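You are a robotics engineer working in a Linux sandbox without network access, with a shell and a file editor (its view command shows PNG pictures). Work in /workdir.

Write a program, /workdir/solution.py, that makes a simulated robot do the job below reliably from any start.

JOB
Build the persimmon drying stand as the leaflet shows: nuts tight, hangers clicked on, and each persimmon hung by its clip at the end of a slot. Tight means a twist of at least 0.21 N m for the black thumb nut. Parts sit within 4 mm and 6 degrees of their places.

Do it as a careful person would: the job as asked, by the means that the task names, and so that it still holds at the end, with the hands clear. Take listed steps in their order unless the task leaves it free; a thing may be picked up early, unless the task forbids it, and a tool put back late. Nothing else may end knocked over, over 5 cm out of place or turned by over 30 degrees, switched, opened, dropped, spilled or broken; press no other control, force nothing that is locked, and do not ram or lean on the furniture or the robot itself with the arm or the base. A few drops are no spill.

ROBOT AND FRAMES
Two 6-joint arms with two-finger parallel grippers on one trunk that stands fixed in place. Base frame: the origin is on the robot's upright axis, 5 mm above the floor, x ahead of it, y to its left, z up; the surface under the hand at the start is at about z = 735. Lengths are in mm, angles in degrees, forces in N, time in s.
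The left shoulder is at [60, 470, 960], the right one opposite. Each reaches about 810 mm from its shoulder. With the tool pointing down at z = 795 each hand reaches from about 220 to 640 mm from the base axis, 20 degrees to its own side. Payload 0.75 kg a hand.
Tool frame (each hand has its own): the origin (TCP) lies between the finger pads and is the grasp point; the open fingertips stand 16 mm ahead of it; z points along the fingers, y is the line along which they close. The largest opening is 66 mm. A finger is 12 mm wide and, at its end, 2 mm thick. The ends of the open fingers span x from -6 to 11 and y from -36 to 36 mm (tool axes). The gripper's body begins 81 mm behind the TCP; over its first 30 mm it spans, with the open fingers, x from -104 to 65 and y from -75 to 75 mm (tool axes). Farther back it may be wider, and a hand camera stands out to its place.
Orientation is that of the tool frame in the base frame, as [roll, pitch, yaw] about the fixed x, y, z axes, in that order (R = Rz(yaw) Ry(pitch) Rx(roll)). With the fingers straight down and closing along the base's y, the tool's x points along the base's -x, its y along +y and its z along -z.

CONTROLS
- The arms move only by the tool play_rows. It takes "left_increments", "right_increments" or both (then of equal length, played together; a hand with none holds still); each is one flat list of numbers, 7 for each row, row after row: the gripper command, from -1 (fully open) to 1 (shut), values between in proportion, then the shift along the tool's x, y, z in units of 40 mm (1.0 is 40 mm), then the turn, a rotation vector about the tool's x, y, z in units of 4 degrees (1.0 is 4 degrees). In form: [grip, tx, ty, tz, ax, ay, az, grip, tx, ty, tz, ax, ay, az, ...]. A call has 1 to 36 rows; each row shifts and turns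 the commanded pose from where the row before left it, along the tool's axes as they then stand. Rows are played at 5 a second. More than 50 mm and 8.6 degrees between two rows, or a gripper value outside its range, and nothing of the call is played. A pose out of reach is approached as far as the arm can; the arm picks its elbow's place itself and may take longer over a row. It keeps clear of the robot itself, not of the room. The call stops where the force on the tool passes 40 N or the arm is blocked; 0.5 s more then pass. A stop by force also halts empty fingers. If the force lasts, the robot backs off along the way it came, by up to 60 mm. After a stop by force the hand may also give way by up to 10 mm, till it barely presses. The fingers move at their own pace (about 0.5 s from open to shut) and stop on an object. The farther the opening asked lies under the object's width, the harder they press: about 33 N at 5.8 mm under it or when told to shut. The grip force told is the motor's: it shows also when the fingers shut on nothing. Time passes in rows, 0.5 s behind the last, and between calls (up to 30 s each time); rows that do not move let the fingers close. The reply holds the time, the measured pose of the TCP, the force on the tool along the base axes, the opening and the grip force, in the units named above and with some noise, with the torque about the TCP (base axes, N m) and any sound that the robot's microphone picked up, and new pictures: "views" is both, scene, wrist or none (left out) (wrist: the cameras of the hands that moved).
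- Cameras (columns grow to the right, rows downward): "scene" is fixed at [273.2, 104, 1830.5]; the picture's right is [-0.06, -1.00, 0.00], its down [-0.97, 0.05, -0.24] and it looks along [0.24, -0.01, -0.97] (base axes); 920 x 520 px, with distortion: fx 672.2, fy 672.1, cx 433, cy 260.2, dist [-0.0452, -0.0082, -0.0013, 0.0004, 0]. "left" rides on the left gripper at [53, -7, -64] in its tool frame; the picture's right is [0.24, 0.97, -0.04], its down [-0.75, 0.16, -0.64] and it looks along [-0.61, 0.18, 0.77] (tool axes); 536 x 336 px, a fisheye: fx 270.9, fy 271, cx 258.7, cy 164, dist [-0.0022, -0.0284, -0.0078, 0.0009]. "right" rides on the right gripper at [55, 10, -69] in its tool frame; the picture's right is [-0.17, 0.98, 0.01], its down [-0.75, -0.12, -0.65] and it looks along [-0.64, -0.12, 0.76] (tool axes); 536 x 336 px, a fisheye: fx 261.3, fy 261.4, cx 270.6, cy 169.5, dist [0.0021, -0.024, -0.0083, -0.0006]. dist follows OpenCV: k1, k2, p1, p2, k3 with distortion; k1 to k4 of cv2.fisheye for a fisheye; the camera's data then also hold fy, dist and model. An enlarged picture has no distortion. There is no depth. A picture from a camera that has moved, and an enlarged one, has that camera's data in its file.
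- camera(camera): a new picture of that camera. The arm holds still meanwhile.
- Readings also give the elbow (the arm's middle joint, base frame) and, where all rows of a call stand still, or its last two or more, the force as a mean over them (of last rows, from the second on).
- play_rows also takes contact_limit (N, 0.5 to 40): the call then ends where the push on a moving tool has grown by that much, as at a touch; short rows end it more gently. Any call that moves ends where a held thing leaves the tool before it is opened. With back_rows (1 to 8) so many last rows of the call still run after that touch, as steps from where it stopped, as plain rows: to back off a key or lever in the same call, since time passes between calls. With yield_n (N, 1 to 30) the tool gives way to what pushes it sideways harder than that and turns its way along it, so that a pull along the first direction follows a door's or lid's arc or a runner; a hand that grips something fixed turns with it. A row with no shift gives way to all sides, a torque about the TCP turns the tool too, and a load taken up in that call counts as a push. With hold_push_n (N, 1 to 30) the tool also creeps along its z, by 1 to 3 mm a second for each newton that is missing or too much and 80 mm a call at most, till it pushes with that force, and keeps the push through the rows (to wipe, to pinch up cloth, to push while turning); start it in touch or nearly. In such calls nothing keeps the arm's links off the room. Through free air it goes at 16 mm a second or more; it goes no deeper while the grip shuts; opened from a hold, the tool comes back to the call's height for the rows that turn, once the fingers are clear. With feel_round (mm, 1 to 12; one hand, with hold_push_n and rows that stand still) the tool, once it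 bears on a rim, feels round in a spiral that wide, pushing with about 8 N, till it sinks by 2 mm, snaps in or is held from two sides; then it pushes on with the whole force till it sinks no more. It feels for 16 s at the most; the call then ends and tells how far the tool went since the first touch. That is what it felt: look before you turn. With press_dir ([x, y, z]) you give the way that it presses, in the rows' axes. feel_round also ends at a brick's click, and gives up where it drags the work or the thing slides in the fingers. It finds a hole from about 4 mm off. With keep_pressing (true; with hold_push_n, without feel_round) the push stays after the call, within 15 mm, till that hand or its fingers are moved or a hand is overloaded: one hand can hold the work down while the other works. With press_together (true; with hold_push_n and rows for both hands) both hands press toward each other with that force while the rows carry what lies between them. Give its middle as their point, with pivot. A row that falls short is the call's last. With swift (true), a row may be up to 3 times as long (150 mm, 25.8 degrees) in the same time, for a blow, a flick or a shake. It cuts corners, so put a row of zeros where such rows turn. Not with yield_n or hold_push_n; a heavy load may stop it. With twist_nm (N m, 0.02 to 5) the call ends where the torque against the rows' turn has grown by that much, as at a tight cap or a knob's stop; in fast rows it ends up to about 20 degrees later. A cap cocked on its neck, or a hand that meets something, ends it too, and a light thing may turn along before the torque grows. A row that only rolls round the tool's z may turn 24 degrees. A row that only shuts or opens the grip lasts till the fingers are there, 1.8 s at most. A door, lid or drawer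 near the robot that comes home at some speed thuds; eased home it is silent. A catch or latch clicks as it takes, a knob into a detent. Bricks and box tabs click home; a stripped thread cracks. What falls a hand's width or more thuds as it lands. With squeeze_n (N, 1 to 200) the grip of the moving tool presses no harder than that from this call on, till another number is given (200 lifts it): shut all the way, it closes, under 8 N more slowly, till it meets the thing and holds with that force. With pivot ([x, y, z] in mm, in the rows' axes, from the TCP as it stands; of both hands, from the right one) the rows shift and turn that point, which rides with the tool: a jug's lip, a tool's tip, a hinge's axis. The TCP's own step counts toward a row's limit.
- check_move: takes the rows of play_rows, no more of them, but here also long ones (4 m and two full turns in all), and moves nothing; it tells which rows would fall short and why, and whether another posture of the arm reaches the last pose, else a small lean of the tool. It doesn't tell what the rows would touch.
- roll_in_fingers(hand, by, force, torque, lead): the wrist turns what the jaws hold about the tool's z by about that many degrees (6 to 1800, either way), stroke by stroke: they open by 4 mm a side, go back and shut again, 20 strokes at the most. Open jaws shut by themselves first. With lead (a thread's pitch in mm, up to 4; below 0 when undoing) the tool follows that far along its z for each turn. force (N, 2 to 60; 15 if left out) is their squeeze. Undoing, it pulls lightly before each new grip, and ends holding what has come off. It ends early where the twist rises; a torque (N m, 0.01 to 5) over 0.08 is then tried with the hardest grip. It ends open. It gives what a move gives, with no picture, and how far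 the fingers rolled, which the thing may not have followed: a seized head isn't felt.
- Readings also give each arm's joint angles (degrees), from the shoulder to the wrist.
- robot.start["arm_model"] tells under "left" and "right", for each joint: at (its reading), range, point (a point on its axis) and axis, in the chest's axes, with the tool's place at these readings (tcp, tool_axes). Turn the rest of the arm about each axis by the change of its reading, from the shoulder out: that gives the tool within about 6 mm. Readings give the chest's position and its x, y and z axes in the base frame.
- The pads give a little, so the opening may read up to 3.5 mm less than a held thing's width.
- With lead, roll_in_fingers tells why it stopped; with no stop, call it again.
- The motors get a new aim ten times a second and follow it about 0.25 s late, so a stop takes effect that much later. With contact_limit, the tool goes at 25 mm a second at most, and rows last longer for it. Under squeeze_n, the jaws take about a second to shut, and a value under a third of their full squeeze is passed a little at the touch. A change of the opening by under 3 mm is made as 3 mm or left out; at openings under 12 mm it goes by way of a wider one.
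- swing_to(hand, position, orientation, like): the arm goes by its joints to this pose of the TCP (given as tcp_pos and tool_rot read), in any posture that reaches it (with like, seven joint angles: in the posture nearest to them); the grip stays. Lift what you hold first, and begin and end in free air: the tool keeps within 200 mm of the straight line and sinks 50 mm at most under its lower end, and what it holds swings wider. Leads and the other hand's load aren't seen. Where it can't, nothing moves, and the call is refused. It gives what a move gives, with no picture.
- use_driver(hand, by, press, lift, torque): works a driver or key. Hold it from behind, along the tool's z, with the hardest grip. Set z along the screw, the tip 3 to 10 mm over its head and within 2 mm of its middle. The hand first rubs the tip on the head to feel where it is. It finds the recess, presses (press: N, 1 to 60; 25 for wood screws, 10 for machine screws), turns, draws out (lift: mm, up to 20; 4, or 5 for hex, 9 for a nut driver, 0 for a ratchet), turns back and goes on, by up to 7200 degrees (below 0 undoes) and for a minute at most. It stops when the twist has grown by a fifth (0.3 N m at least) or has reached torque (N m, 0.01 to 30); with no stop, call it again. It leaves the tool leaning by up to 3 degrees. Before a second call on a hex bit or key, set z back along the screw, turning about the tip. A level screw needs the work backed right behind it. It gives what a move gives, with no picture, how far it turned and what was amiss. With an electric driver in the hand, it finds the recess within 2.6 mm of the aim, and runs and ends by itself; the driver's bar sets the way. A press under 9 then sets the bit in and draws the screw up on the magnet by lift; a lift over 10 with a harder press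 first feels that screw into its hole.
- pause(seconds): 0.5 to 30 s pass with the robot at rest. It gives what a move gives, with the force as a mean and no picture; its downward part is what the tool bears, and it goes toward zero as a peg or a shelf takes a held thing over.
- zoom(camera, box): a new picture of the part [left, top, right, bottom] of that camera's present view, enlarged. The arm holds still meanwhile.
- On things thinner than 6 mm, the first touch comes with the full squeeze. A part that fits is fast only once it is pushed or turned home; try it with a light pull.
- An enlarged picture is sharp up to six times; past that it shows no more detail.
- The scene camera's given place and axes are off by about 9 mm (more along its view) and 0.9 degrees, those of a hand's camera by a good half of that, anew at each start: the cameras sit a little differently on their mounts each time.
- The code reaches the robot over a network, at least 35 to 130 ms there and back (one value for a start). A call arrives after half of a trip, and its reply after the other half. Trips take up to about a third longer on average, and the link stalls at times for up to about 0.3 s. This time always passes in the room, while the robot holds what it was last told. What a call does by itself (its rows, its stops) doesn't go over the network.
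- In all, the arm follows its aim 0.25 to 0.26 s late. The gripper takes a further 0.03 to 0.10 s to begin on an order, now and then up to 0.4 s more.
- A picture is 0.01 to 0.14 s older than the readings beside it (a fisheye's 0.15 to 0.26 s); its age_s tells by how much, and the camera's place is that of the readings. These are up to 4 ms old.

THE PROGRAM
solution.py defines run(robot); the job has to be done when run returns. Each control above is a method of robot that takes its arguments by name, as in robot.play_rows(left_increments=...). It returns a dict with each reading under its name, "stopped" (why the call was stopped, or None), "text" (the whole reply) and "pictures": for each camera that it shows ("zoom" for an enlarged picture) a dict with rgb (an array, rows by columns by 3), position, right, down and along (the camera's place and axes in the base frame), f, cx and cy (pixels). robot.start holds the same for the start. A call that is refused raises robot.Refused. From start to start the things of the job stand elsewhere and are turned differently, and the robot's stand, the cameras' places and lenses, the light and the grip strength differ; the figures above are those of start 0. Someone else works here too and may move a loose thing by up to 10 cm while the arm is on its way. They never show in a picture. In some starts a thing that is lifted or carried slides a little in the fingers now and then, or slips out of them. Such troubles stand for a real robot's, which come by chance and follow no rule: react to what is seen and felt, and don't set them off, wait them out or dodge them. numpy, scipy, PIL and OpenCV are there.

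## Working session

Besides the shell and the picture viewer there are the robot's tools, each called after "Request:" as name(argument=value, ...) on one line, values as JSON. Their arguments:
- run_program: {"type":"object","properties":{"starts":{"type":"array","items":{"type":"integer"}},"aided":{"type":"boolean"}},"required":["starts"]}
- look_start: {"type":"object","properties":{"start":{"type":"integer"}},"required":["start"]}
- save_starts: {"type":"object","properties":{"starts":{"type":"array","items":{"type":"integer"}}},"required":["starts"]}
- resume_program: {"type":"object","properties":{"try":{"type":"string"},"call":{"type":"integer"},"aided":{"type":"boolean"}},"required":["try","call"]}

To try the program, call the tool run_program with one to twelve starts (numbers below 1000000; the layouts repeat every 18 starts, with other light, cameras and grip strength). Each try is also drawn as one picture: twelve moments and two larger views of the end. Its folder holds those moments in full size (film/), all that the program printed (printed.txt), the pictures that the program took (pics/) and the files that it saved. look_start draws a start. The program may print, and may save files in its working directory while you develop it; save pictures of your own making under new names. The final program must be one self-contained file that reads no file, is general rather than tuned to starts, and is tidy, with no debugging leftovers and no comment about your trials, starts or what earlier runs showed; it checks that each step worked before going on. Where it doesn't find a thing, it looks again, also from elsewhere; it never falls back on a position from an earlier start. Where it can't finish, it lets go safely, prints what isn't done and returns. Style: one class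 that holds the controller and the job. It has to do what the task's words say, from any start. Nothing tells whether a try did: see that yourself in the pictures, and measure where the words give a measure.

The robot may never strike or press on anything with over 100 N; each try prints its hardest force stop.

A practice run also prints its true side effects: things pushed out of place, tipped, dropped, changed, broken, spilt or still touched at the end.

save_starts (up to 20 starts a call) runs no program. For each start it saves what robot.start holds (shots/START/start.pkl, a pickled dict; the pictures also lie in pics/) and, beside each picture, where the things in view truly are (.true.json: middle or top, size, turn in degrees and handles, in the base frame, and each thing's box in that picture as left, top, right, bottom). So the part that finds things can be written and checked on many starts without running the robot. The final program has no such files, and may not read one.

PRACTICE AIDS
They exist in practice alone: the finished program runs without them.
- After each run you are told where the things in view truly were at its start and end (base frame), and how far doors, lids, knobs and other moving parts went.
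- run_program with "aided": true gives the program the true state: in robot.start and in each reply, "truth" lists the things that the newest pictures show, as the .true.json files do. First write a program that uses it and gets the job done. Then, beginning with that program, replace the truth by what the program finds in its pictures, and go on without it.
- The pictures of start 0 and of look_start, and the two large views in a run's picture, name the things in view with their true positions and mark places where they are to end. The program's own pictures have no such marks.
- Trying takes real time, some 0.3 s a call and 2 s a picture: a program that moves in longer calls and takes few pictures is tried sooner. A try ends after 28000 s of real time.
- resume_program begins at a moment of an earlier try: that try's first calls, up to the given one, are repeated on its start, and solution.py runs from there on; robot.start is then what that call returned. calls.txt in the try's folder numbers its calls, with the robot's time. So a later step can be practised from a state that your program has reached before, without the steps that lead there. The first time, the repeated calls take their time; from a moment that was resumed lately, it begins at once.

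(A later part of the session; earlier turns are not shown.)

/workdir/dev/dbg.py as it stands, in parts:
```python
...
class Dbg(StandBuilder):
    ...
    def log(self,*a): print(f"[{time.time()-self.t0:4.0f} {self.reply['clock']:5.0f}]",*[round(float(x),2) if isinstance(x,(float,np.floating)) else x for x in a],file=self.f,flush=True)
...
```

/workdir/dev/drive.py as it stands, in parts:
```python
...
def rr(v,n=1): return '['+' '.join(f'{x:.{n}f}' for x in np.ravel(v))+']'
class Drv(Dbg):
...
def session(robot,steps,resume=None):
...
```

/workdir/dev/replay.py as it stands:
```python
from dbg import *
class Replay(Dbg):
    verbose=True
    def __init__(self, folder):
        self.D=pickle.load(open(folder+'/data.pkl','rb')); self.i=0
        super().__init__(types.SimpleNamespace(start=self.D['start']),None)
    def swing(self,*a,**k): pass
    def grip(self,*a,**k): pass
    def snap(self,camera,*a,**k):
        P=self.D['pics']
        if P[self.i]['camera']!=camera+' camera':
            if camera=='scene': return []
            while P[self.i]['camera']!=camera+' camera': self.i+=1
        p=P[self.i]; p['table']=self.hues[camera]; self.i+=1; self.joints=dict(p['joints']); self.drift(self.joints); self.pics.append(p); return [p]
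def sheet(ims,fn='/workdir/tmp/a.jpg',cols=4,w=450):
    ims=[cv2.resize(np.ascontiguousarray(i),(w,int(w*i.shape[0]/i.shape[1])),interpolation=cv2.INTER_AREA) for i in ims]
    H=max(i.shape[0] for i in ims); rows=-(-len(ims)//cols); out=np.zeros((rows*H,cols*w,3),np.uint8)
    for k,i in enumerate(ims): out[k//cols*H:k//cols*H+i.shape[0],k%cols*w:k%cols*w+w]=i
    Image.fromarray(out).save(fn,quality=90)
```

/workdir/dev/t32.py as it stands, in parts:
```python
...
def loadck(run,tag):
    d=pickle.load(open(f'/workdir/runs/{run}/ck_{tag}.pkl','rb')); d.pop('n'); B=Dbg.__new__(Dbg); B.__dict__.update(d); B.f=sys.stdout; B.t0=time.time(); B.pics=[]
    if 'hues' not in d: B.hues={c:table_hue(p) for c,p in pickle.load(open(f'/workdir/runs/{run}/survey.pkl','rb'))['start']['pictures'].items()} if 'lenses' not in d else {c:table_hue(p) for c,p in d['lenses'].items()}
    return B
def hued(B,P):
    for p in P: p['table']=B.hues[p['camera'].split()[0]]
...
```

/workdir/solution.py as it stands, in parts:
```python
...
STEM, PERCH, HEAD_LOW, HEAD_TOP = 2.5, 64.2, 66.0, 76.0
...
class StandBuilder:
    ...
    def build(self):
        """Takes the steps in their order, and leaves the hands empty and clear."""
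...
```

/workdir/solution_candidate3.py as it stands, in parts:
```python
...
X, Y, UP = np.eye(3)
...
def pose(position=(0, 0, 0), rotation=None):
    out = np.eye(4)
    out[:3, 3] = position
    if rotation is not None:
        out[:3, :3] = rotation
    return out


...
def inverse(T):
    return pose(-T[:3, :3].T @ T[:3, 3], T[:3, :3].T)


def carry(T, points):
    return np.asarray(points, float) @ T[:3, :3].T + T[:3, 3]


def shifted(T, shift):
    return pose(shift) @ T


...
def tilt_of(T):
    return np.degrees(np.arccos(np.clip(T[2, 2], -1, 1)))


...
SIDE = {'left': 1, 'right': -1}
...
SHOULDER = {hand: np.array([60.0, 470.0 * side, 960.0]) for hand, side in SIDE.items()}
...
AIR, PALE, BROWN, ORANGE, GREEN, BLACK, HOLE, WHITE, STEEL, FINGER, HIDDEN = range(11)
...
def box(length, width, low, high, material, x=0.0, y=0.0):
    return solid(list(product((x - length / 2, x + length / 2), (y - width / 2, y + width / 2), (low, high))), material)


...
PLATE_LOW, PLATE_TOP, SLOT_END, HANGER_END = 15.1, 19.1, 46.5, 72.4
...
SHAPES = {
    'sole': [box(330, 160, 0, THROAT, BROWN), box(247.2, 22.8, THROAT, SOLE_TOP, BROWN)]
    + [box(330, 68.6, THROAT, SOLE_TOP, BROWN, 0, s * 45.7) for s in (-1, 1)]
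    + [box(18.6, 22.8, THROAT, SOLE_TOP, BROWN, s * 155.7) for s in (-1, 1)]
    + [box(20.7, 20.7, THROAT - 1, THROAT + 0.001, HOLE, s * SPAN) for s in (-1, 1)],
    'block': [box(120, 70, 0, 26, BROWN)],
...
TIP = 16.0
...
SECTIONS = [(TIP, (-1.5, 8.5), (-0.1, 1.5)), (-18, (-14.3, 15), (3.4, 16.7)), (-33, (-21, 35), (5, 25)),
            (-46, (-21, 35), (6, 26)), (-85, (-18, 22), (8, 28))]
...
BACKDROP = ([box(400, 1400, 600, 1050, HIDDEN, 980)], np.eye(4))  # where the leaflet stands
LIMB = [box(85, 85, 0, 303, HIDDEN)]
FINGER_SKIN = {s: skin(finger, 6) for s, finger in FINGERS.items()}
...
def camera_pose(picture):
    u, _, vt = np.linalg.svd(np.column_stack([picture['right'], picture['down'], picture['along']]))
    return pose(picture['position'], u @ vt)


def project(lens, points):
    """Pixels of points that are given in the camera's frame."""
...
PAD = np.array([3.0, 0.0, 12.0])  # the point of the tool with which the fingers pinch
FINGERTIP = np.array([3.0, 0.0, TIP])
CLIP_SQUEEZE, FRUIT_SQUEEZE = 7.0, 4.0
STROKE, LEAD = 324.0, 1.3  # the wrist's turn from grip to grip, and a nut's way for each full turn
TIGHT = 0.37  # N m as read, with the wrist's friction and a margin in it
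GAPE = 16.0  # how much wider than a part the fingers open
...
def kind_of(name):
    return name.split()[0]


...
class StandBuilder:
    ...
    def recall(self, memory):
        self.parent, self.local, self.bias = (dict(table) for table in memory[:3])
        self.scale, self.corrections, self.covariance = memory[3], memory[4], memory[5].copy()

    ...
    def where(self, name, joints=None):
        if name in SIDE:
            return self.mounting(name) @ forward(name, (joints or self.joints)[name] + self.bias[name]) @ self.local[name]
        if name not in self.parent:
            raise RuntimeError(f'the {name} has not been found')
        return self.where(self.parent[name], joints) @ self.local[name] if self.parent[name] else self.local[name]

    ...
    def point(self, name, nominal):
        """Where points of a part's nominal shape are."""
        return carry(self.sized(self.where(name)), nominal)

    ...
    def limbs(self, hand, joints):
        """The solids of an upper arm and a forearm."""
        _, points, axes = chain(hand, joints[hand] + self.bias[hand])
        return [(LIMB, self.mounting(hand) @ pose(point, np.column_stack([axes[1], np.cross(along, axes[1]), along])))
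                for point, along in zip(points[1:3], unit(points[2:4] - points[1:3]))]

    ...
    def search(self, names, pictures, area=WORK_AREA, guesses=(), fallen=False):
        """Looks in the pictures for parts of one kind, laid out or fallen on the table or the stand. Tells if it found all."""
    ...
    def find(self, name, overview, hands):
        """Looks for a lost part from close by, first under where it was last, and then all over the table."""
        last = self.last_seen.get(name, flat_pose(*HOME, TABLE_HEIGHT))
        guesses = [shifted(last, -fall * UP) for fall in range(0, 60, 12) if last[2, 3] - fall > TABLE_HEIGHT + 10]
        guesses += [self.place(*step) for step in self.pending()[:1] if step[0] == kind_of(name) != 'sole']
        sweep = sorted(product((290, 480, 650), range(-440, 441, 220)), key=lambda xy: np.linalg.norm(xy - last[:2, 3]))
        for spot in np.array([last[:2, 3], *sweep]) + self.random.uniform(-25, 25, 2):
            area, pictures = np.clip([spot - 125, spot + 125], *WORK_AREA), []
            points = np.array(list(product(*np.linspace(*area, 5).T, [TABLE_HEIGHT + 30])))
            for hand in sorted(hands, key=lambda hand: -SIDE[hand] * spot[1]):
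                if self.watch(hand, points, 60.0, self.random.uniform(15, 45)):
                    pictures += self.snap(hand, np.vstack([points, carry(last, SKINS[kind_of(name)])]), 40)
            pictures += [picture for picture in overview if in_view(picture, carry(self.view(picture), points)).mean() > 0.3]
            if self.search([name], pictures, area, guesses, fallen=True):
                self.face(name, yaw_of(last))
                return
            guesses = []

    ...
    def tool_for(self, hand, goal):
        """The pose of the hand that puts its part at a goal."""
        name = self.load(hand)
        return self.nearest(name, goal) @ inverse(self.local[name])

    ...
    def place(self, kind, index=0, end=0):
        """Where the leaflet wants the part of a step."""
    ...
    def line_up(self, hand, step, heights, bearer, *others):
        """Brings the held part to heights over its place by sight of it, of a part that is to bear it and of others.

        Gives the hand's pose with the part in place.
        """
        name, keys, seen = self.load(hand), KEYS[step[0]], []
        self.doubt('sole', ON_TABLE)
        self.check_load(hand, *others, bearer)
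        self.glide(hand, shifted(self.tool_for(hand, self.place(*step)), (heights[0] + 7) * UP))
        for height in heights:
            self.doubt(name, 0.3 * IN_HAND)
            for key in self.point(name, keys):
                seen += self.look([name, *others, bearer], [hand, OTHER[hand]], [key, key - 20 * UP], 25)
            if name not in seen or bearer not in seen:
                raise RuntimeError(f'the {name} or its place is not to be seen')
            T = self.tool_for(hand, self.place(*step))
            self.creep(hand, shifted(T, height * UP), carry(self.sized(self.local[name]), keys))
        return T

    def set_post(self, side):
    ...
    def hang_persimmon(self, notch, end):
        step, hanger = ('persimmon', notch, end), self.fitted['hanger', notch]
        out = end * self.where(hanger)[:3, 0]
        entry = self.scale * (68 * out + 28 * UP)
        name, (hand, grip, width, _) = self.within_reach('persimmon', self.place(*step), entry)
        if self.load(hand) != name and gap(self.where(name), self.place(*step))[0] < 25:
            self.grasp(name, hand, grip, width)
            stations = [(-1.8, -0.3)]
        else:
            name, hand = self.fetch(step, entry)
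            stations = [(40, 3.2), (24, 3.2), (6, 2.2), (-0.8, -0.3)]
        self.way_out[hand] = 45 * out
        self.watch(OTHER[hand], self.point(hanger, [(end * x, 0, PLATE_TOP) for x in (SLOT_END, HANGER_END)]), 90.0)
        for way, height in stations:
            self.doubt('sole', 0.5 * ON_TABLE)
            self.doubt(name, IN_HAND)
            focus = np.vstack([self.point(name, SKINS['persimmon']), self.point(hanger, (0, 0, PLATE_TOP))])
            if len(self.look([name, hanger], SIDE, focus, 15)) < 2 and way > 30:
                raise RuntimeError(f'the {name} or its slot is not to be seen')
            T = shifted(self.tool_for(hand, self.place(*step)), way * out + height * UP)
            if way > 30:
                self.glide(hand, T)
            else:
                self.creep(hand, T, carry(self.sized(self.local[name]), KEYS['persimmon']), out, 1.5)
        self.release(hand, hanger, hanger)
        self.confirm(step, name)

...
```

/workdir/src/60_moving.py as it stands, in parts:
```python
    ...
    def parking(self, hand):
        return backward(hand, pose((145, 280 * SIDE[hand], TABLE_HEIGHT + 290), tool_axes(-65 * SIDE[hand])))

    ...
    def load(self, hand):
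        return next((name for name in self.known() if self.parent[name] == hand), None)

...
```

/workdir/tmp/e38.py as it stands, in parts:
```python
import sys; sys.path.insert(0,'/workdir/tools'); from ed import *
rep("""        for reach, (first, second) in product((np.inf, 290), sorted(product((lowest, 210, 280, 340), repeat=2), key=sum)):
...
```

View /workdir/tmp/a.jpg

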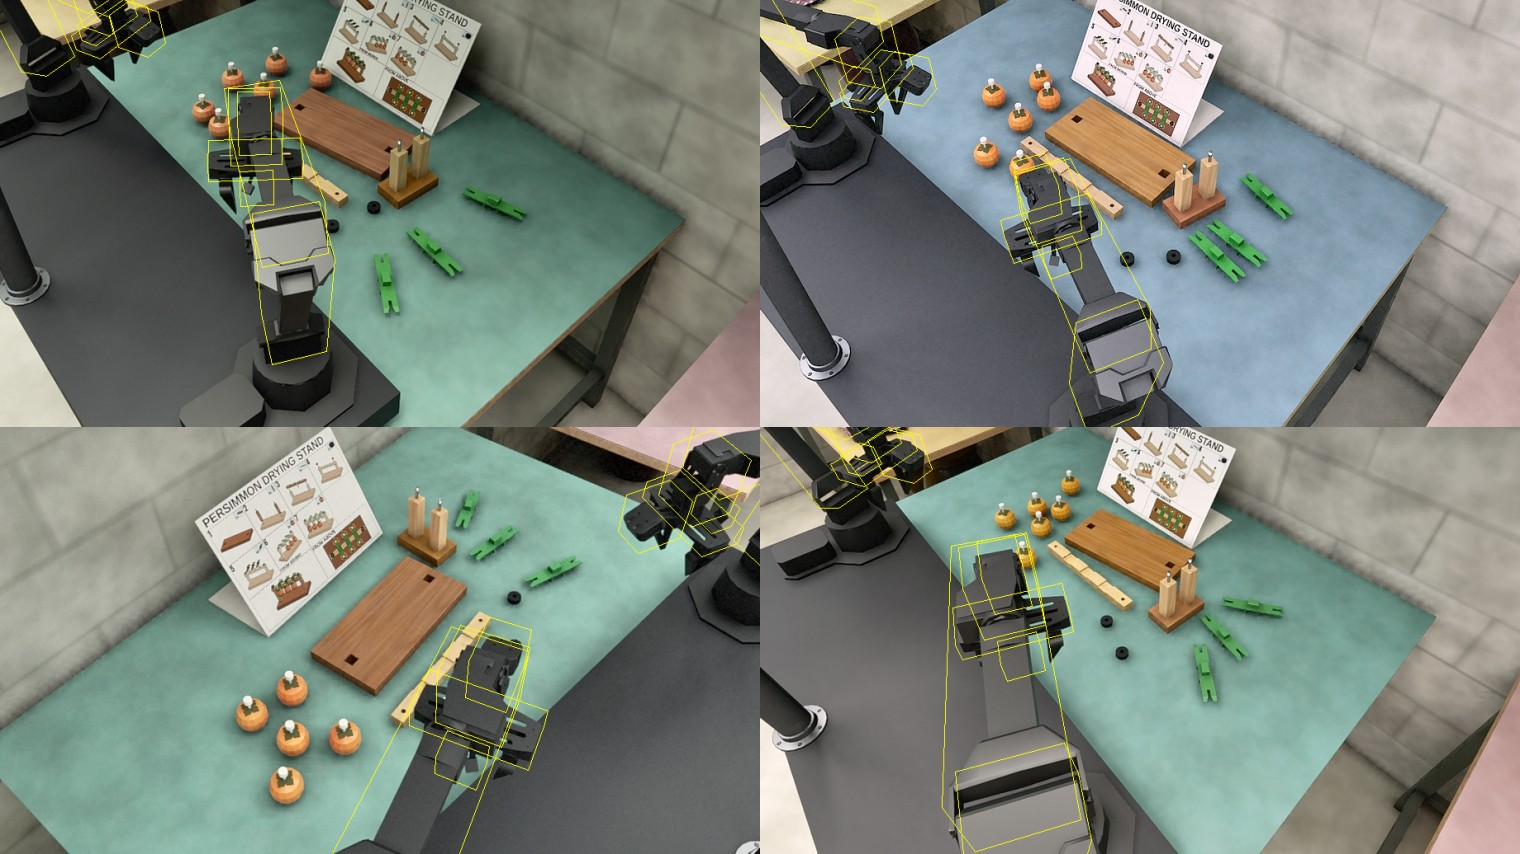

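```bash
cd /workdir && cat > tmp/e39.py <<'EOF'
import sys; sys.path.insert(0,'/workdir/tools'); from ed import *
rep("LIMB = [box(85, 85, 0, 303, HIDDEN)]","LIMB = [box(110, 110, -95, 50, HIDDEN), box(85, 85, 0, 303, HIDDEN)]")
EOF
python3 tmp/e39.py; cd dev; cat > t97.py <<'EOF'
from t32 import *
import json
B=loadck('064_start296','end'); ims=[]
for i in (1631,1634):
    p=json.load(open(f'/workdir/runs/065_start1008/pics/{i}_zoom.json')); p['rgb']=np.array(Image.open(f'/workdir/runs/065_start1008/pics/{i}_zoom.png').convert('RGB'))
    view=inverse(camera_pose(p)); im=p['rgb'].copy(); J={h:B.parking(h) for h in SIDE}
    for h in SIDE: B.bias[h]=np.zeros(6); B.local[h+' shoulder']=pose(SHOULDER[h])
    for solids,T in B.limbs('left',J)+B.limbs('right',J)+[(SHAPES['persimmon'],pose((325,484,736)))]:
        for s in solids:
            P=project(p,carry(view@T,s['corners'])); h=cv2.convexHull(np.round(P).astype(np.int32)); cv2.polylines(im,[h],True,(255,255,0),1)
    ims.append(im)
sheet(ims,cols=2,w=700)
EOF
python3 t97.py
```

```text
(no output)
```

View /workdir/tmp/a.jpg

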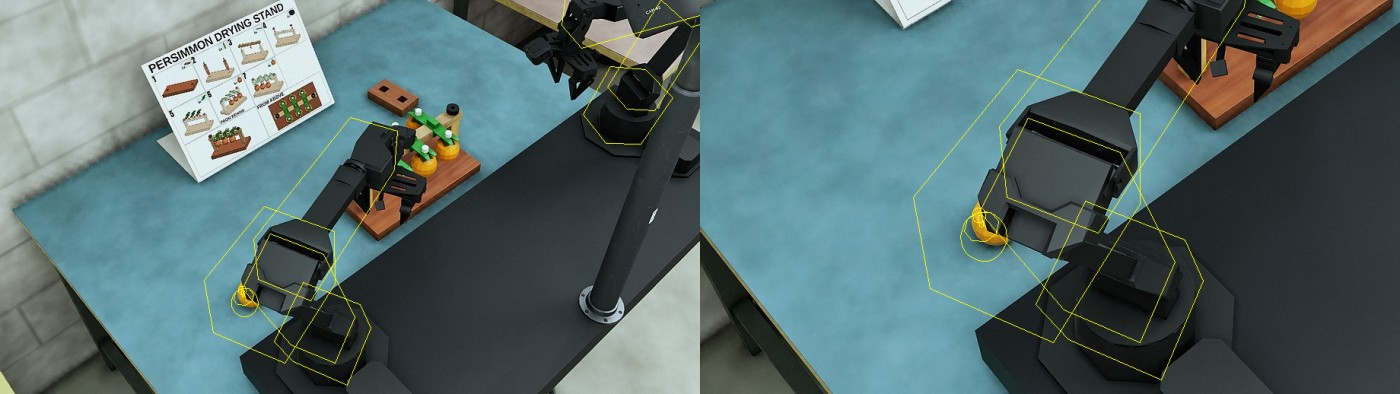

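```bash
cd /workdir && cat > tmp/e40.py <<'EOF'
import sys; sys.path.insert(0,'/workdir/tools'); from ed import *
rep('''        """Looks for a lost part from close by, first under where it was last, and then all over the table."""
''','''        """Looks for a lost part from close by, first under where it was last, and then all over the table.

        The part may be hidden from the scene camera, so after every other setback only the hands look, twice each.
        """
        if self.setbacks % 2:
            overview, hands = [], 2 * hands
''')
rep("            if self.search([name], pictures, area, guesses, fallen=True):","            if pictures and self.search([name], pictures, area, guesses, fallen=True):")
EOF
python3 tmp/e40.py; grep swing_to runs/065_start1012/calls.txt | tr '\n' ' '
```

```text
1 0.8 s swing_to 3 5.7 s swing_to 105 234.1 s swing_to 106 234.9 s swing_to 330 652.8 s swing_to 332 657.1 s swing_to 1179 1812.8 s swing_to 1180 1813.6 s swing_to 1207 1882.4 s swing_to 1209 1886.7 s swing_to 1265 1942.4 s swing_to 1267 1946.3 s swing_to 1348 2057.8 s swing_to 1350 2062.1 s swing_to 
```

```bash
cd /workdir && tools/cl 065_start1012 1165 1400
```

```text
z1223 2.8 0.8 0.8 0.9 0.8 0.8 0.9 0.8 0.9 2.5 2.8 z1235 9.0 S1179 S1180 4.8 z1240 z1241 z1242 z1243 z1244 z1245 z1246 1.7 5.2 z1249 22.0 6.1 z1253 2.7 0.9 3.1 2.9 z1258 8.3 1.8 z1261 5.8 z1263 z1264 z1265 S1207 3.4 S1209 z1269 z1270 z1271 z1272 z1273 z1274 z1275 z1276 z1277 z1278 12.6 1.2 1.5 4.3 z1283 z1284 2.9 z1286 z1287 1.3 0.8 0.8 0.8 0.8 0.9 z1294 z1295 1.3 0.8 0.9 0.8 0.8 0.8 0.9 1.0 z1304 z1305 1.3 0.8 0.8 1.0 0.8 0.8 0.8 0.9 0.8 0.8 0.8 0.9 0.8 0.8 0.8 0.9 0.8 1.1 S1265 3.1 S1267 1.5 2.3 z1330 z1331 z1332 5.9 z1334 z1335 z1336 z1337 z1338 z1339 z1340 2.7 1.5 4.0 z1344 z1345 3.1 z1347 z1348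 1.3 0.9 0.8 0.8 z1353 z1354 1.4 0.8 0.8 0.8 0.9 0.8 0.8 0.9 0.8 0.9 z1365 z1366 1.5 0.9 0.9 0.8 0.8 0.9 0.8 0.8 1.5 2.6 z1377 z1378 z1379 4.7 2.5 2.7 z1383 z1384 4.6 2.1 3.7 z1388 z1389 2.5 6.4 z1392 z1393 4.6 2.9 4.6 z1397 z1398 5.0 2.3 3.7 z1402 z1403 3.0 5.5 z1407 z1408 S1348 3.4 S1350 3.8 z1413 z1414 z1415 z1416 z1417 z1418 z1419 4.0 3.8 z1422 2.1 2.7 0.8 0.8 0.8 0.9 0.8 0.8 1.0 0.8 2.4 1.4 3.9 z1436 z1437 1.4 0.8 0.8 0.9 0.8 0.9 0.8 0.8 0.8 0.9 0.8 1.5 2.8 z1451 z1452 z1453 4.7 2.5 7.2 z1457 z1458 4.6 2.0 3.8
```

```bash
cd /workdir && tools/ps 065_start1012 1258 1261 1263 1264 1283 1284 1286 1287 1294 1295 1304 1305 1330 1331 1344 1345
```

```text
(no output)
```

View /workdir/tmp/a.jpg

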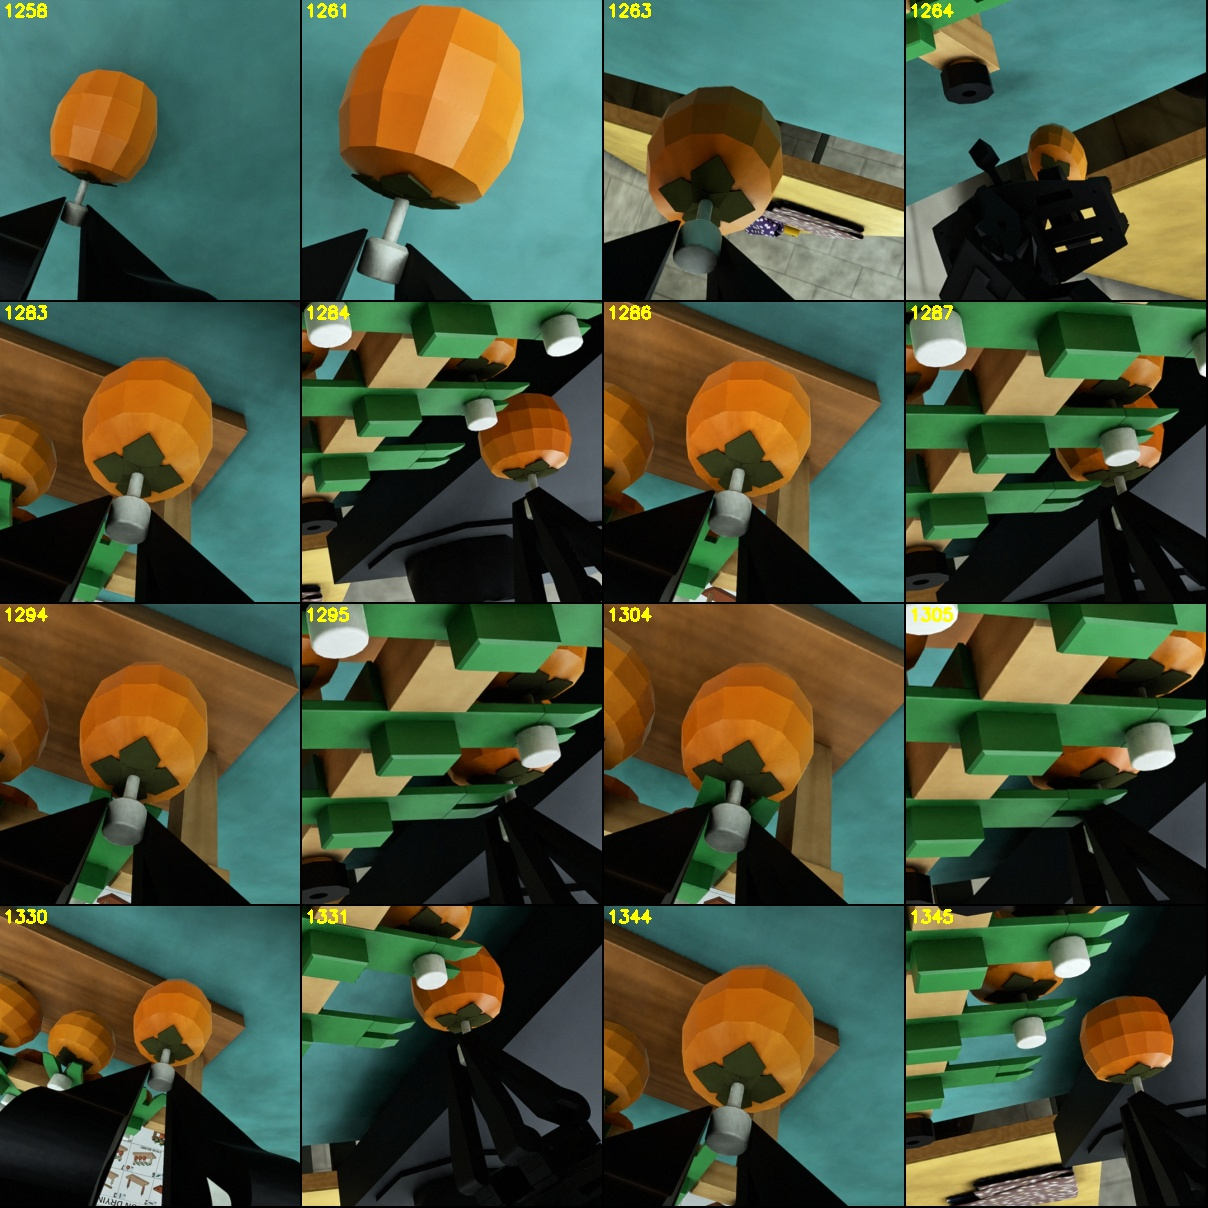

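```bash
cd /workdir && tools/ps 065_start1012 1242 1336 1415 1379 1347 1353 1365 1377
```

```text
(no output)
```

View /workdir/tmp/a.jpg

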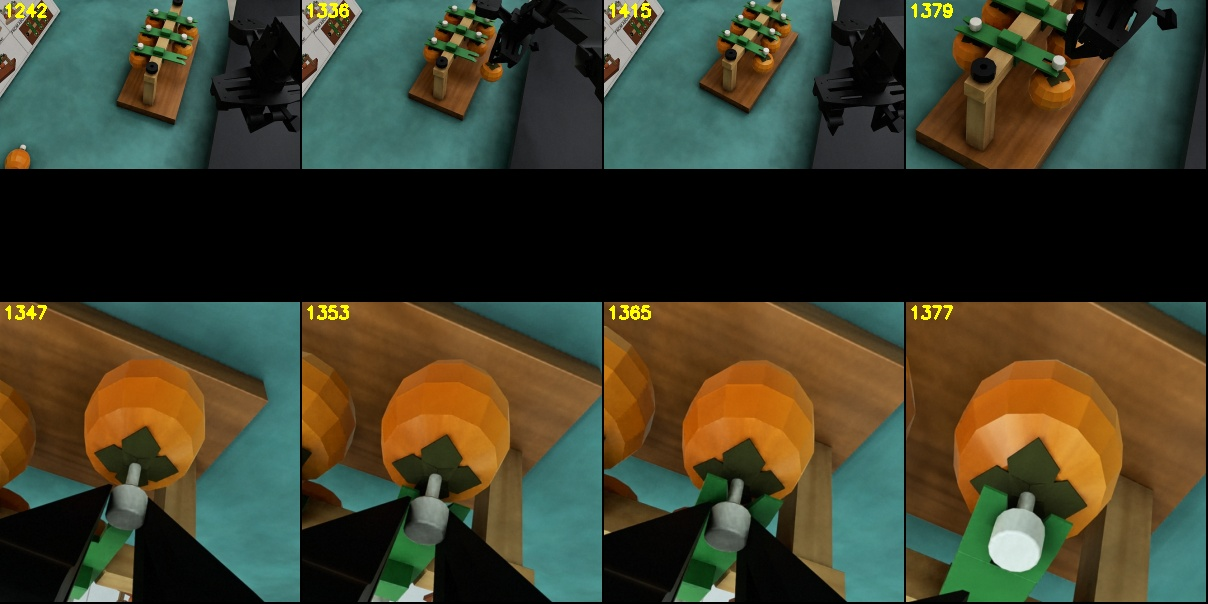

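```bash
cd /workdir && cat > tmp/e41.py <<'EOF'
import sys; sys.path.insert(0,'/workdir/tools'); from ed import *
rep("""            T = shifted(self.tool_for(hand, self.place(*step)), way * out + height * UP)
""","""            T = self.tool_for(hand, self.place(*step))
            tips_over_plate = carry(T, PINCH)[:, 2].min() - self.point(hanger, PLATE_TOP * UP)[2]
            T = shifted(T, way * out + max(height, 1.2 - tips_over_plate) * UP)
""")
rep("""FINGERTIP = np.array([3.0, 0.0, TIP])
""","""FINGERTIP = np.array([3.0, 0.0, TIP])
PINCH = list(product(SECTIONS[0][1], (-8, 8), [TIP]))  # the corners of fingertips that hold a clip
""")
EOF
python3 tmp/e41.py; cd dev; cat > t98.py <<'EOF'
from t32 import *
from multiprocessing import Pool
def one(f):
    run=f.split('/')[-2]; out=[]
    try:
        tag=sorted(glob.glob(f'/workdir/runs/{run}/ck_*.pkl'))[0].split('ck_')[-1][:-4]
        C=loadck(run,tag); mem,names,P,a=pickle.load(open(f,'rb')); hued(C,P); C.quiet=2; C.f=open(os.devnull,'w'); C.gape=GAPE
        fit=C.fit; Q=[]
        def f2(*x,**k): Q.append(fit(*x,**k)); return Q[-1]
        C.fit=f2
        for PP in (P,[p for p in P if p['camera'][0]!='s']):
            C.recall(mem); r=PP and C.search(names,PP,*a,fallen=True); k=kind_of(names[0])
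            out.append(f"{len(PP)}p "+(f"{Q[-1]:.2f} {rr(C.point(names[0],SHAPES[k][0]['middle']),0)} t{tilt_of(C.where(names[0])):.0f}" if r else '-'))
        return f"{run} {f[-7:-4]} {names[0]} "+' | '.join(out)
    except Exception as e: return f'{run} {f[-7:-4]} ERR {e!r}'[:90]
if __name__=='__main__':
    F=sorted(glob.glob('/workdir/runs/06*/se_*.pkl')+glob.glob('/workdir/runs/057*/se_*.pkl'))
    S=set(F); near=lambda f,d:any(f[:-7]+'%03d.pkl'%(int(f[-7:-4])+d*k) in S for k in (1,2))
    F=[f for f in F if f[-8]=='_' and not (near(f,1) and near(f,-1))]
    print(len(F),flush=True)
    with Pool(2) as p: open('/workdir/tmp/se_hand.txt','w').write('\n'.join(p.map(one,F,1))+'\n')
EOF
time timeout 570 python3 t98.py; cat /workdir/tmp/se_hand.txt | sed 's/_start/_/; s/persimmon/p/'
```

```text
48
057_260 050 p 6 6p 0.81 [389 263 768] t0 | 2p 0.81 [388 262 768] t0
057_261 231 p 6 5p 0.86 [353 410 765] t0 | 1p 0.92 [352 407 771] t0
057_262 145 nut 1 5p 0.84 [526 480 745] t0 | 1p 0.77 [526 480 745] t0
057_262 155 nut 1 5p 0.82 [526 480 745] t0 | 1p 0.70 [526 479 745] t0
057_262 287 p 5 7p 0.80 [233 81 760] t0 | 2p 0.83 [233 82 760] t0
057_262 295 p 5 6p - | 1p -
057_262 306 p 5 7p - | 2p -
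057_262 314 p 5 8p 0.76 [234 81 760] t0 | 2p -
057_262 326 p 5 7p 0.78 [233 81 760] t0 | 2p 0.77 [233 81 760] t0
057_263 101 post 2 6p 0.81 [584 -312 826] t0 | 2p 0.73 [584 -312 826] t0
057_266 075 sole 7p 0.87 [355 81 754] t0 | 2p 0.83 [355 81 754] t0
057_267 069 sole 7p 0.87 [425 34 745] t0 | 2p -
057_267 087 nut 1 5p 0.79 [331 -305 743] t0 | 2p 0.72 [331 -305 743] t0
060_269 069 sole 7p - | 2p -
060_269 079 beam 6p 0.88 [351 77 767] t1 | 2p 0.91 [351 76 767] t0
060_269 220 p 1 7p - | 2p -
060_269 226 p 1 6p 0.86 [328 359 765] t109 | 1p -
060_269 305 p 5 4p 0.80 [500 458 758] t0 | 1p 0.88 [500 457 758] t0
060_271 159 hanger 2 6p 0.76 [476 -203 756] t0 | 1p 0.67 [476 -202 756] t0
060_275 107 nut 1 6p 0.77 [293 -212 753] t0 | 2p 0.69 [293 -212 753] t0
061_276 174 hanger 2 6p 0.72 [387 -311 755] t0 | 2p 0.66 [387 -311 755] t0
061_279 228 p 1 4p 0.86 [375 297 765] t0 | 1p 0.93 [373 301 773] t0
061_280 050 p 5 6p 0.84 [307 170 757] t0 | 2p 0.81 [307 171 757] t0
061_284 122 nut 2 6p 0.75 [348 -240 757] t90 | 2p 0.59 [348 -239 757] t90
061_284 140 nut 2 5p 0.68 [562 -454 757] t90 | 1p 0.68 [562 -453 757] t90
062_282 116 nut 2 8p 0.87 [499 214 751] t0 | 2p 0.83 [499 214 751] t0
062_282 231 p 6 6p 0.89 [545 398 765] t0 | 1p 0.87 [545 398 765] t0
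062_282 254 p 6 6p 0.87 [236 86 766] t0 | 2p 0.86 [236 87 766] t0
062_283 069 nut 2 8p 0.79 [506 -69 755] t0 | 2p 0.75 [506 -69 755] t0
062_283 244 p 5 7p 0.77 [291 -57 861] t0 | 2p 0.76 [290 -58 861] t0
062_285 075 nut 1 4p 0.88 [422 -372 744] t0 | 1p 0.81 [422 -372 744] t0
062_285 217 hanger 2 5p 0.79 [742 -205 751] t0 | 2p 0.77 [742 -205 751] t0
062_285 237 p 2 6p 0.89 [528 315 758] t0 | 1p 0.87 [528 316 758] t0
062_289 056 beam 8p 0.83 [446 -27 746] t0 | 2p 0.85 [447 -27 746] t0
062_290 089 beam 6p 0.89 [334 32 767] t1 | 2p 0.84 [334 33 767] t1
062_290 228 p 2 5p 0.87 [422 408 758] t0 | 1p 0.81 [418 402 766] t2
062_291 222 p 5 6p 0.89 [590 202 765] t0 | 1p 0.88 [590 202 765] t0
064_1000 093 post 1 8p 0.86 [339 222 760] t102 | 2p 0.72 [340 222 754] t96
064_1000 259 p 2 7p 0.86 [579 281 763] t68 | 2p 0.86 [578 280 766] t83
064_292 249 p 6 6p 0.81 [221 -2 767] t90 | 2p 0.81 [221 -1 767] t90
064_292 258 p 6 6p 0.86 [220 -2 768] t88 | 2p 0.80 [220 -2 769] t87
064_292 275 p 6 6p 0.87 [220 -2 769] t87 | 2p 0.83 [221 -1 769] t87
064_292 317 p 2 5p 0.86 [264 235 764] t0 | 2p 0.88 [264 235 764] t0
064_293 208 p 1 7p 0.86 [503 18 776] t110 | 2p 0.84 [503 18 774] t115
064_296 247 p 3 7p 0.84 [526 174 768] t0 | 2p 0.84 [526 174 768] t0
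064_296 259 p 3 6p 0.83 [515 97 768] t0 | 1p 0.92 [516 98 774] t0
064_296 282 p 2 5p 0.67 [340 201 772] t115 | 2p 0.70 [340 202 772] t115
064_296 294 p 2 7p 0.75 [338 200 774] t111 | 2p 0.69 [340 202 772] t115
real	8m4.310s
user	15m35.802s
sys	0m1.291s
```

```bash
cd /workdir && cat > dev/wrap_hand.py <<'EOF'
import sys; sys.path.insert(0,'/workdir/dev')
from drive import *
old=Drv.find
def find(s,*a):
    k=s.setbacks; s.setbacks=k+1
    try: old(s,*a)
    finally: s.setbacks=k
Drv.find=find
oldc=Drv.creep
def creep(s,hand,T,keys,*a,**k):
    n=s.load(hand)
    if n and kind_of(n)=='persimmon': s.log('TIPS',round(carry(inverse(s.local[n]),PINCH)[:,2].min()-s.scale*PERCH,1))
    oldc(s,hand,T,keys,*a,**k)
Drv.creep=creep
def steps(B): B.max_troubles=20; B.build()
def run(robot): session(robot,steps)
EOF
cp dev/wrap_hand.py solution.py
```

```text
(no output)
```

Request:
run_program(starts=[1008,1012,1014,1015], aided=true)

```text
start 1008: the program ran to its end; ended at 1947 s after 1243 calls; force stops 0; side effects: none; picture: runs/066_start1008/film.png
truly, at the start (base frame, mm): drying stand sole middle [538.0, 56.0, 749.0], turned -84.0 degrees; notched beam middle [398.0, 50.0, 747.0], turned -79.0 degrees; stand post middle [573.0, -191.0, 823.0], turned 97.0 degrees; stand post middle [639.0, -182.0, 823.0], turned -85.0 degrees; peeled persimmon middle [310.0, 170.0, 775.0], turned -62.0 degrees; peeled persimmon middle [465.0, 280.0, 775.0], turned -94.0 degrees; peeled persimmon middle [555.0, 303.0, 775.0], turned -99.0 degrees; peeled persimmon middle [331.0, 339.0, 775.0], turned -117.0 degrees; peeled persimmon middle [441.0, 408.0, 775.0], turned -70.0 degrees; peeled persimmon middle [609.0, 424.0, 775.0], turned -100.0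 degrees; black thumb nut middle [454.0, -174.0, 744.0], turned -118.0 degrees; black thumb nut middle [499.0, -218.0, 744.0], turned -41.0 degrees; green fruit hanger middle [366.0, -255.0, 753.0], turned 0.0 degrees; green fruit hanger middle [557.0, -324.0, 753.0], turned 21.0 degrees; green fruit hanger middle [666.0, -331.0, 753.0], turned -20.0 degrees
truly, at the end (base frame, mm): drying stand sole middle [346.0, 0.0, 749.0], turned -91.0 degrees; notched beam middle [346.0, 0.0, 885.0], turned -91.0 degrees; stand post middle [343.0, -142.0, 823.0], turned -91.0 degrees; stand post middle [349.0, 142.0, 823.0], turned -2.0 degrees; peeled persimmon middle [396.0, -77.0, 868.0], turned -3.0 degrees; peeled persimmon middle [397.0, -1.0, 868.0], turned -155.0 degrees; peeled persimmon middle [292.0, -75.0, 868.0], turned -114.0 degrees; peeled persimmon middle [399.0, 75.0, 868.0], turned 152.0 degrees; peeled persimmon middle [294.0, 1.0, 868.0], turned -113.0 degrees; peeled persimmon middle [296.0, 77.0, 868.0], turned -179.0 degrees; black thumb nut middle [349.0, 142.0, 905.0], turned -72.0 degrees; black thumb nut middle [343.0, -142.0, 905.0], turned 91.0 degrees; green fruit hanger middle [344.0, -76.0, 893.0], turned -91.0 degrees; green fruit hanger middle [346.0, 0.0, 893.0], turned 89.0 degrees; green fruit hanger middle [347.0, 76.0, 893.0], turned 88.0 degrees

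start 1012: the program ran to its end; ended at 1841 s after 1202 calls; force stops 0; side effects: none; picture: runs/066_start1012/film.png
truly, at the start (base frame, mm): drying stand sole middle [576.0, -50.0, 753.0], turned -81.0 degrees; notched beam middle [427.0, -115.0, 751.0], turned -70.0 degrees; stand post middle [673.0, -271.0, 820.0], turned 100.0 degrees; stand post middle [733.0, -262.0, 820.0], turned 98.0 degrees; peeled persimmon middle [369.0, 188.0, 776.0], turned -97.0 degrees; peeled persimmon middle [463.0, 172.0, 776.0], turned -81.0 degrees; peeled persimmon middle [552.0, 176.0, 776.0], turned -72.0 degrees; peeled persimmon middle [309.0, 257.0, 776.0], turned -53.0 degrees; peeled persimmon middle [385.0, 267.0, 776.0], turned -84.0 degrees; peeled persimmon middle [575.0, 326.0, 776.0], turned -68.0 degrees; black thumb nut middle [535.0, -265.0, 748.0], turned -57.0 degrees; black thumb nut middle [434.0, -338.0, 748.0], turned -51.0 degrees; green fruit hanger middle [571.0, -445.0, 756.0], turned 21.0 degrees; green fruit hanger middle [649.0, -402.0, 756.0], turned 11.0 degrees; green fruit hanger middle [759.0, -414.0, 756.0], turned 53.0 degrees
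truly, at the end (base frame, mm): drying stand sole middle [354.0, -3.0, 753.0], turned -90.0 degrees; notched beam middle [353.0, -3.0, 875.0], turned -90.0 degrees; stand post middle [353.0, -131.0, 820.0], turned 89.0 degrees; stand post middle [354.0, 125.0, 820.0], turned 179.0 degrees; peeled persimmon middle [306.0, -72.0, 860.0], turned -71.0 degrees; peeled persimmon middle [307.0, 65.0, 860.0], turned -130.0 degrees; peeled persimmon middle [400.0, -71.0, 860.0], turned -133.0 degrees; peeled persimmon middle [400.0, 65.0, 860.0], turned -127.0 degrees; peeled persimmon middle [400.0, -3.0, 860.0], turned -52.0 degrees; peeled persimmon middle [307.0, -2.0, 860.0], turned -109.0 degrees; black thumb nut middle [354.0, 125.0, 894.0], turned -18.0 degrees; black thumb nut middle [353.0, -131.0, 894.0], turned -150.0 degrees; green fruit hanger middle [353.0, -72.0, 883.0], turned 89.0 degrees; green fruit hanger middle [353.0, -3.0, 883.0], turned 90.0 degrees; green fruit hanger middle [354.0, 65.0, 883.0], turned -90.0 degrees

start 1014: the program ran to its end; ended at 1591 s after 1100 calls; force stops 0; side effects: none; picture: runs/066_start1014/film.png
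truly, at the start (base frame, mm): drying stand sole middle [543.0, 73.0, 752.0], turned -88.0 degrees; notched beam middle [385.0, -13.0, 750.0], turned -105.0 degrees; stand post middle [501.0, -206.0, 819.0], turned 103.0 degrees; stand post middle [560.0, -193.0, 819.0], turned 103.0 degrees; peeled persimmon middle [430.0, 286.0, 776.0], turned -71.0 degrees; peeled persimmon middle [533.0, 310.0, 776.0], turned -71.0 degrees; peeled persimmon middle [669.0, 319.0, 776.0], turned -104.0 degrees; peeled persimmon middle [417.0, 407.0, 776.0], turned -87.0 degrees; peeled persimmon middle [516.0, 402.0, 776.0], turned -109.0 degrees; peeled persimmon middle [692.0, 405.0, 776.0], turned -102.0 degrees; black thumb nut middle [323.0, -54.0, 748.0], turned -76.0 degrees; black thumb nut middle [468.0, -298.0, 748.0], turned -76.0 degrees; green fruit hanger middle [381.0, -237.0, 756.0], turned -21.0 degrees; green fruit hanger middle [677.0, -331.0, 756.0], turned 2.0 degrees; green fruit hanger middle [535.0, -328.0, 756.0], turned 4.0 degrees; post block middle [530.0, -200.0, 752.0], turned -77.0 degrees
truly, at the end (base frame, mm): drying stand sole middle [341.0, -3.0, 752.0], turned -91.0 degrees; notched beam middle [341.0, -2.0, 874.0], turned -90.0 degrees; stand post middle [340.0, -129.0, 819.0], turned -91.0 degrees; stand post middle [343.0, 124.0, 819.0], turned 88.0 degrees; peeled persimmon middle [387.0, -71.0, 859.0], turned 175.0 degrees; peeled persimmon middle [387.0, -3.0, 859.0], turned -161.0 degrees; peeled persimmon middle [295.0, -2.0, 859.0], turned -134.0 degrees; peeled persimmon middle [388.0, 64.0, 859.0], turned -178.0 degrees; peeled persimmon middle [295.0, -70.0, 859.0], turned -123.0 degrees; peeled persimmon middle [296.0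, 66.0, 859.0], turned -103.0 degrees; black thumb nut middle [343.0, 124.0, 891.0], turned -155.0 degrees; black thumb nut middle [340.0, -129.0, 891.0], turned -82.0 degrees; green fruit hanger middle [341.0, -70.0, 881.0], turned 89.0 degrees; green fruit hanger middle [342.0, 65.0, 881.0], turned 89.0 degrees; green fruit hanger middle [341.0, -2.0, 881.0], turned 89.0 degrees

start 1015: the program ran to its end; ended at 1921 s after 1218 calls; force stops 0; side effects: none; picture: runs/066_start1015/film.png
truly, at the start (base frame, mm): drying stand sole middle [573.0, -14.0, 747.0], turned -95.0 degrees; notched beam middle [425.0, 7.0, 745.0], turned -99.0 degrees; stand post middle [509.0, -242.0, 820.0], turned 77.0 degrees; stand post middle [575.0, -256.0, 820.0], turned -99.0 degrees; peeled persimmon middle [345.0, 175.0, 773.0], turned -118.0 degrees; peeled persimmon middle [504.0, 230.0, 773.0], turned -112.0 degrees; peeled persimmon middle [639.0, 201.0, 773.0], turned -126.0 degrees; peeled persimmon middle [379.0, 349.0, 773.0], turned -55.0 degrees; peeled persimmon middle [509.0, 326.0, 773.0], turned -79.0 degrees; peeled persimmon middle [602.0, 345.0, 773.0], turned -108.0 degrees; black thumb nut middle [370.0, -193.0, 741.0], turned -60.0 degrees; black thumb nut middle [377.0, -296.0, 741.0], turned -118.0 degrees; green fruit hanger middle [452.0, -395.0, 750.0], turned -20.0 degrees; green fruit hanger middle [544.0, -384.0, 750.0], turned 6.0 degrees; green fruit hanger middle [685.0, -411.0, 750.0], turned 11.0 degrees; post block middle [542.0, -249.0, 747.0], turned -103.0 degrees
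truly, at the end (base frame, mm): drying stand sole middle [358.0, 33.0, 747.0], turned -89.0 degrees; notched beam middle [357.0, 33.0, 882.0], turned -89.0 degrees; stand post middle [361.0, -108.0, 820.0], turned 90.0 degrees; stand post middle [354.0, 174.0, 820.0], turned -90.0 degrees; peeled persimmon middle [306.0, 31.0, 865.0], turned -44.0 degrees; peeled persimmon middle [308.0, -44.0, 865.0], turned -64.0 degrees; peeled persimmon middle [304.0, 107.0, 865.0], turned -125.0 degrees; peeled persimmon middle [409.0, 33.0, 865.0], turned -148.0 degrees; peeled persimmon middle [410.0, -41.0, 865.0], turned -176.0 degrees; peeled persimmon middle [407.0, 108.0, 865.0], turned -154.0 degrees; black thumb nut middle [361.0, -108.0, 902.0], turned -176.0 degrees; black thumb nut middle [354.0, 174.0, 902.0], turned -27.0 degrees; green fruit hanger middle [359.0, -43.0, 890.0], turned -89.0 degrees; green fruit hanger middle [357.0, 33.0, 890.0], turned 91.0 degrees; green fruit hanger middle [356.0, 108.0, 890.0], turned 91.0 degrees
```

```bash
cd /workdir && cat src/*.py > solution.py; tools/tr 066; grep -h TIPS runs/066_*/log.txt | awk '{print $NF}' | sort -n | tr '\n' ' '; echo; grep -c DRAWN runs/066_*/log.txt; grep -h NEARARM runs/066_*/log.txt | sed 's/.*NEARARM//' | tr '\n' ';'
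```

```text
== 066_start1008 l2 r17 
220 lay_out (left hand): the held thing left the tool
253 FOUND persimmon 6 [317.2 167.1 735.7] 0.02 [5.1 -0.9 0.9 0.0 0.0]
328 lay_out (left hand): the held thing left the tool
350 FOUND beam [403.3 51.0 735.6] 0.03 [5.3 1.0 0.2 0.4 0.0]
1645 hang_persimmon (left hand): the held thing left the tool
1662 FOUND persimmon 3 [462.0 402.1 743.6] 0.61 [1.7 -3.2 8.8 0.0 0.6]
1703 hang_persimmon (left hand): the held thing left the tool
1725 FOUND persimmon 3 [201.2 58.4 740.9] 19.43 [6.0 0.2 0.8 0.0 -0.6]
1947 CPU 320 MB 314
== 066_start1012 l16 r13 
139 lay_out the persimmon 5 is not where it was
173 FOUND persimmon 5 [303.5 180.5 739.2] 0.03 [-8.5 3.5 -0.5 0.0 0.0]
667 mount_beam the beam does not go over the studs
690 LOAD beam True [-0.8 0.3 0.4] tilt 0.56 [-6.6 5.2 -1.4 -0.1 0.6]
1841 CPU 248 MB 319
== 066_start1014 l1 r20 
1591 CPU 211 MB 321
== 066_start1015 l15 r7 
237 lay_out (left hand): the held thing left the tool
267 FOUND persimmon 1 [340.2 168.7 731.5] 0.06 [-8.8 -4.3 -1.6 0.0 0.1]
1604 hang_persimmon (left hand): the held thing left the tool
1637 FOUND persimmon 2 [292.4 -48.2 825.8] 0.23 [-9.5 -3.1 0.7 0.0 0.2]
1921 CPU 300 MB 351
1.9 2.0 2.0 2.9 3.0 3.0 3.5 3.5 3.5 3.5 3.5 3.5 3.6 3.6 3.7 3.7 3.8 3.9 4.0 4.0 4.0 4.1 4.1 4.2 4.2 4.3 4.3 4.3 4.4 4.4 4.4 4.5 4.5 4.6 4.9 5.0 5.0 5.0 5.1 5.2 5.2 5.2 5.4 5.5 5.6 5.6 5.6 5.6 5.7 5.7 5.7 5.9 6.1 6.1 6.1 6.2 6.3 6.9 7.0 7.0 7.1 7.1 7.1 7.2 7.5 7.6 7.7 7.9 8.0 8.1 9.1 9.2 
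runs/066_start1008/log.txt:7
runs/066_start1012/log.txt:10
runs/066_start1014/log.txt:5
runs/066_start1015/log.txt:12
 left 17 17 23 4; right 25 20 20 4; left 16 16 19 4; right 22 16 16 4; left 22 22 60 29;
```

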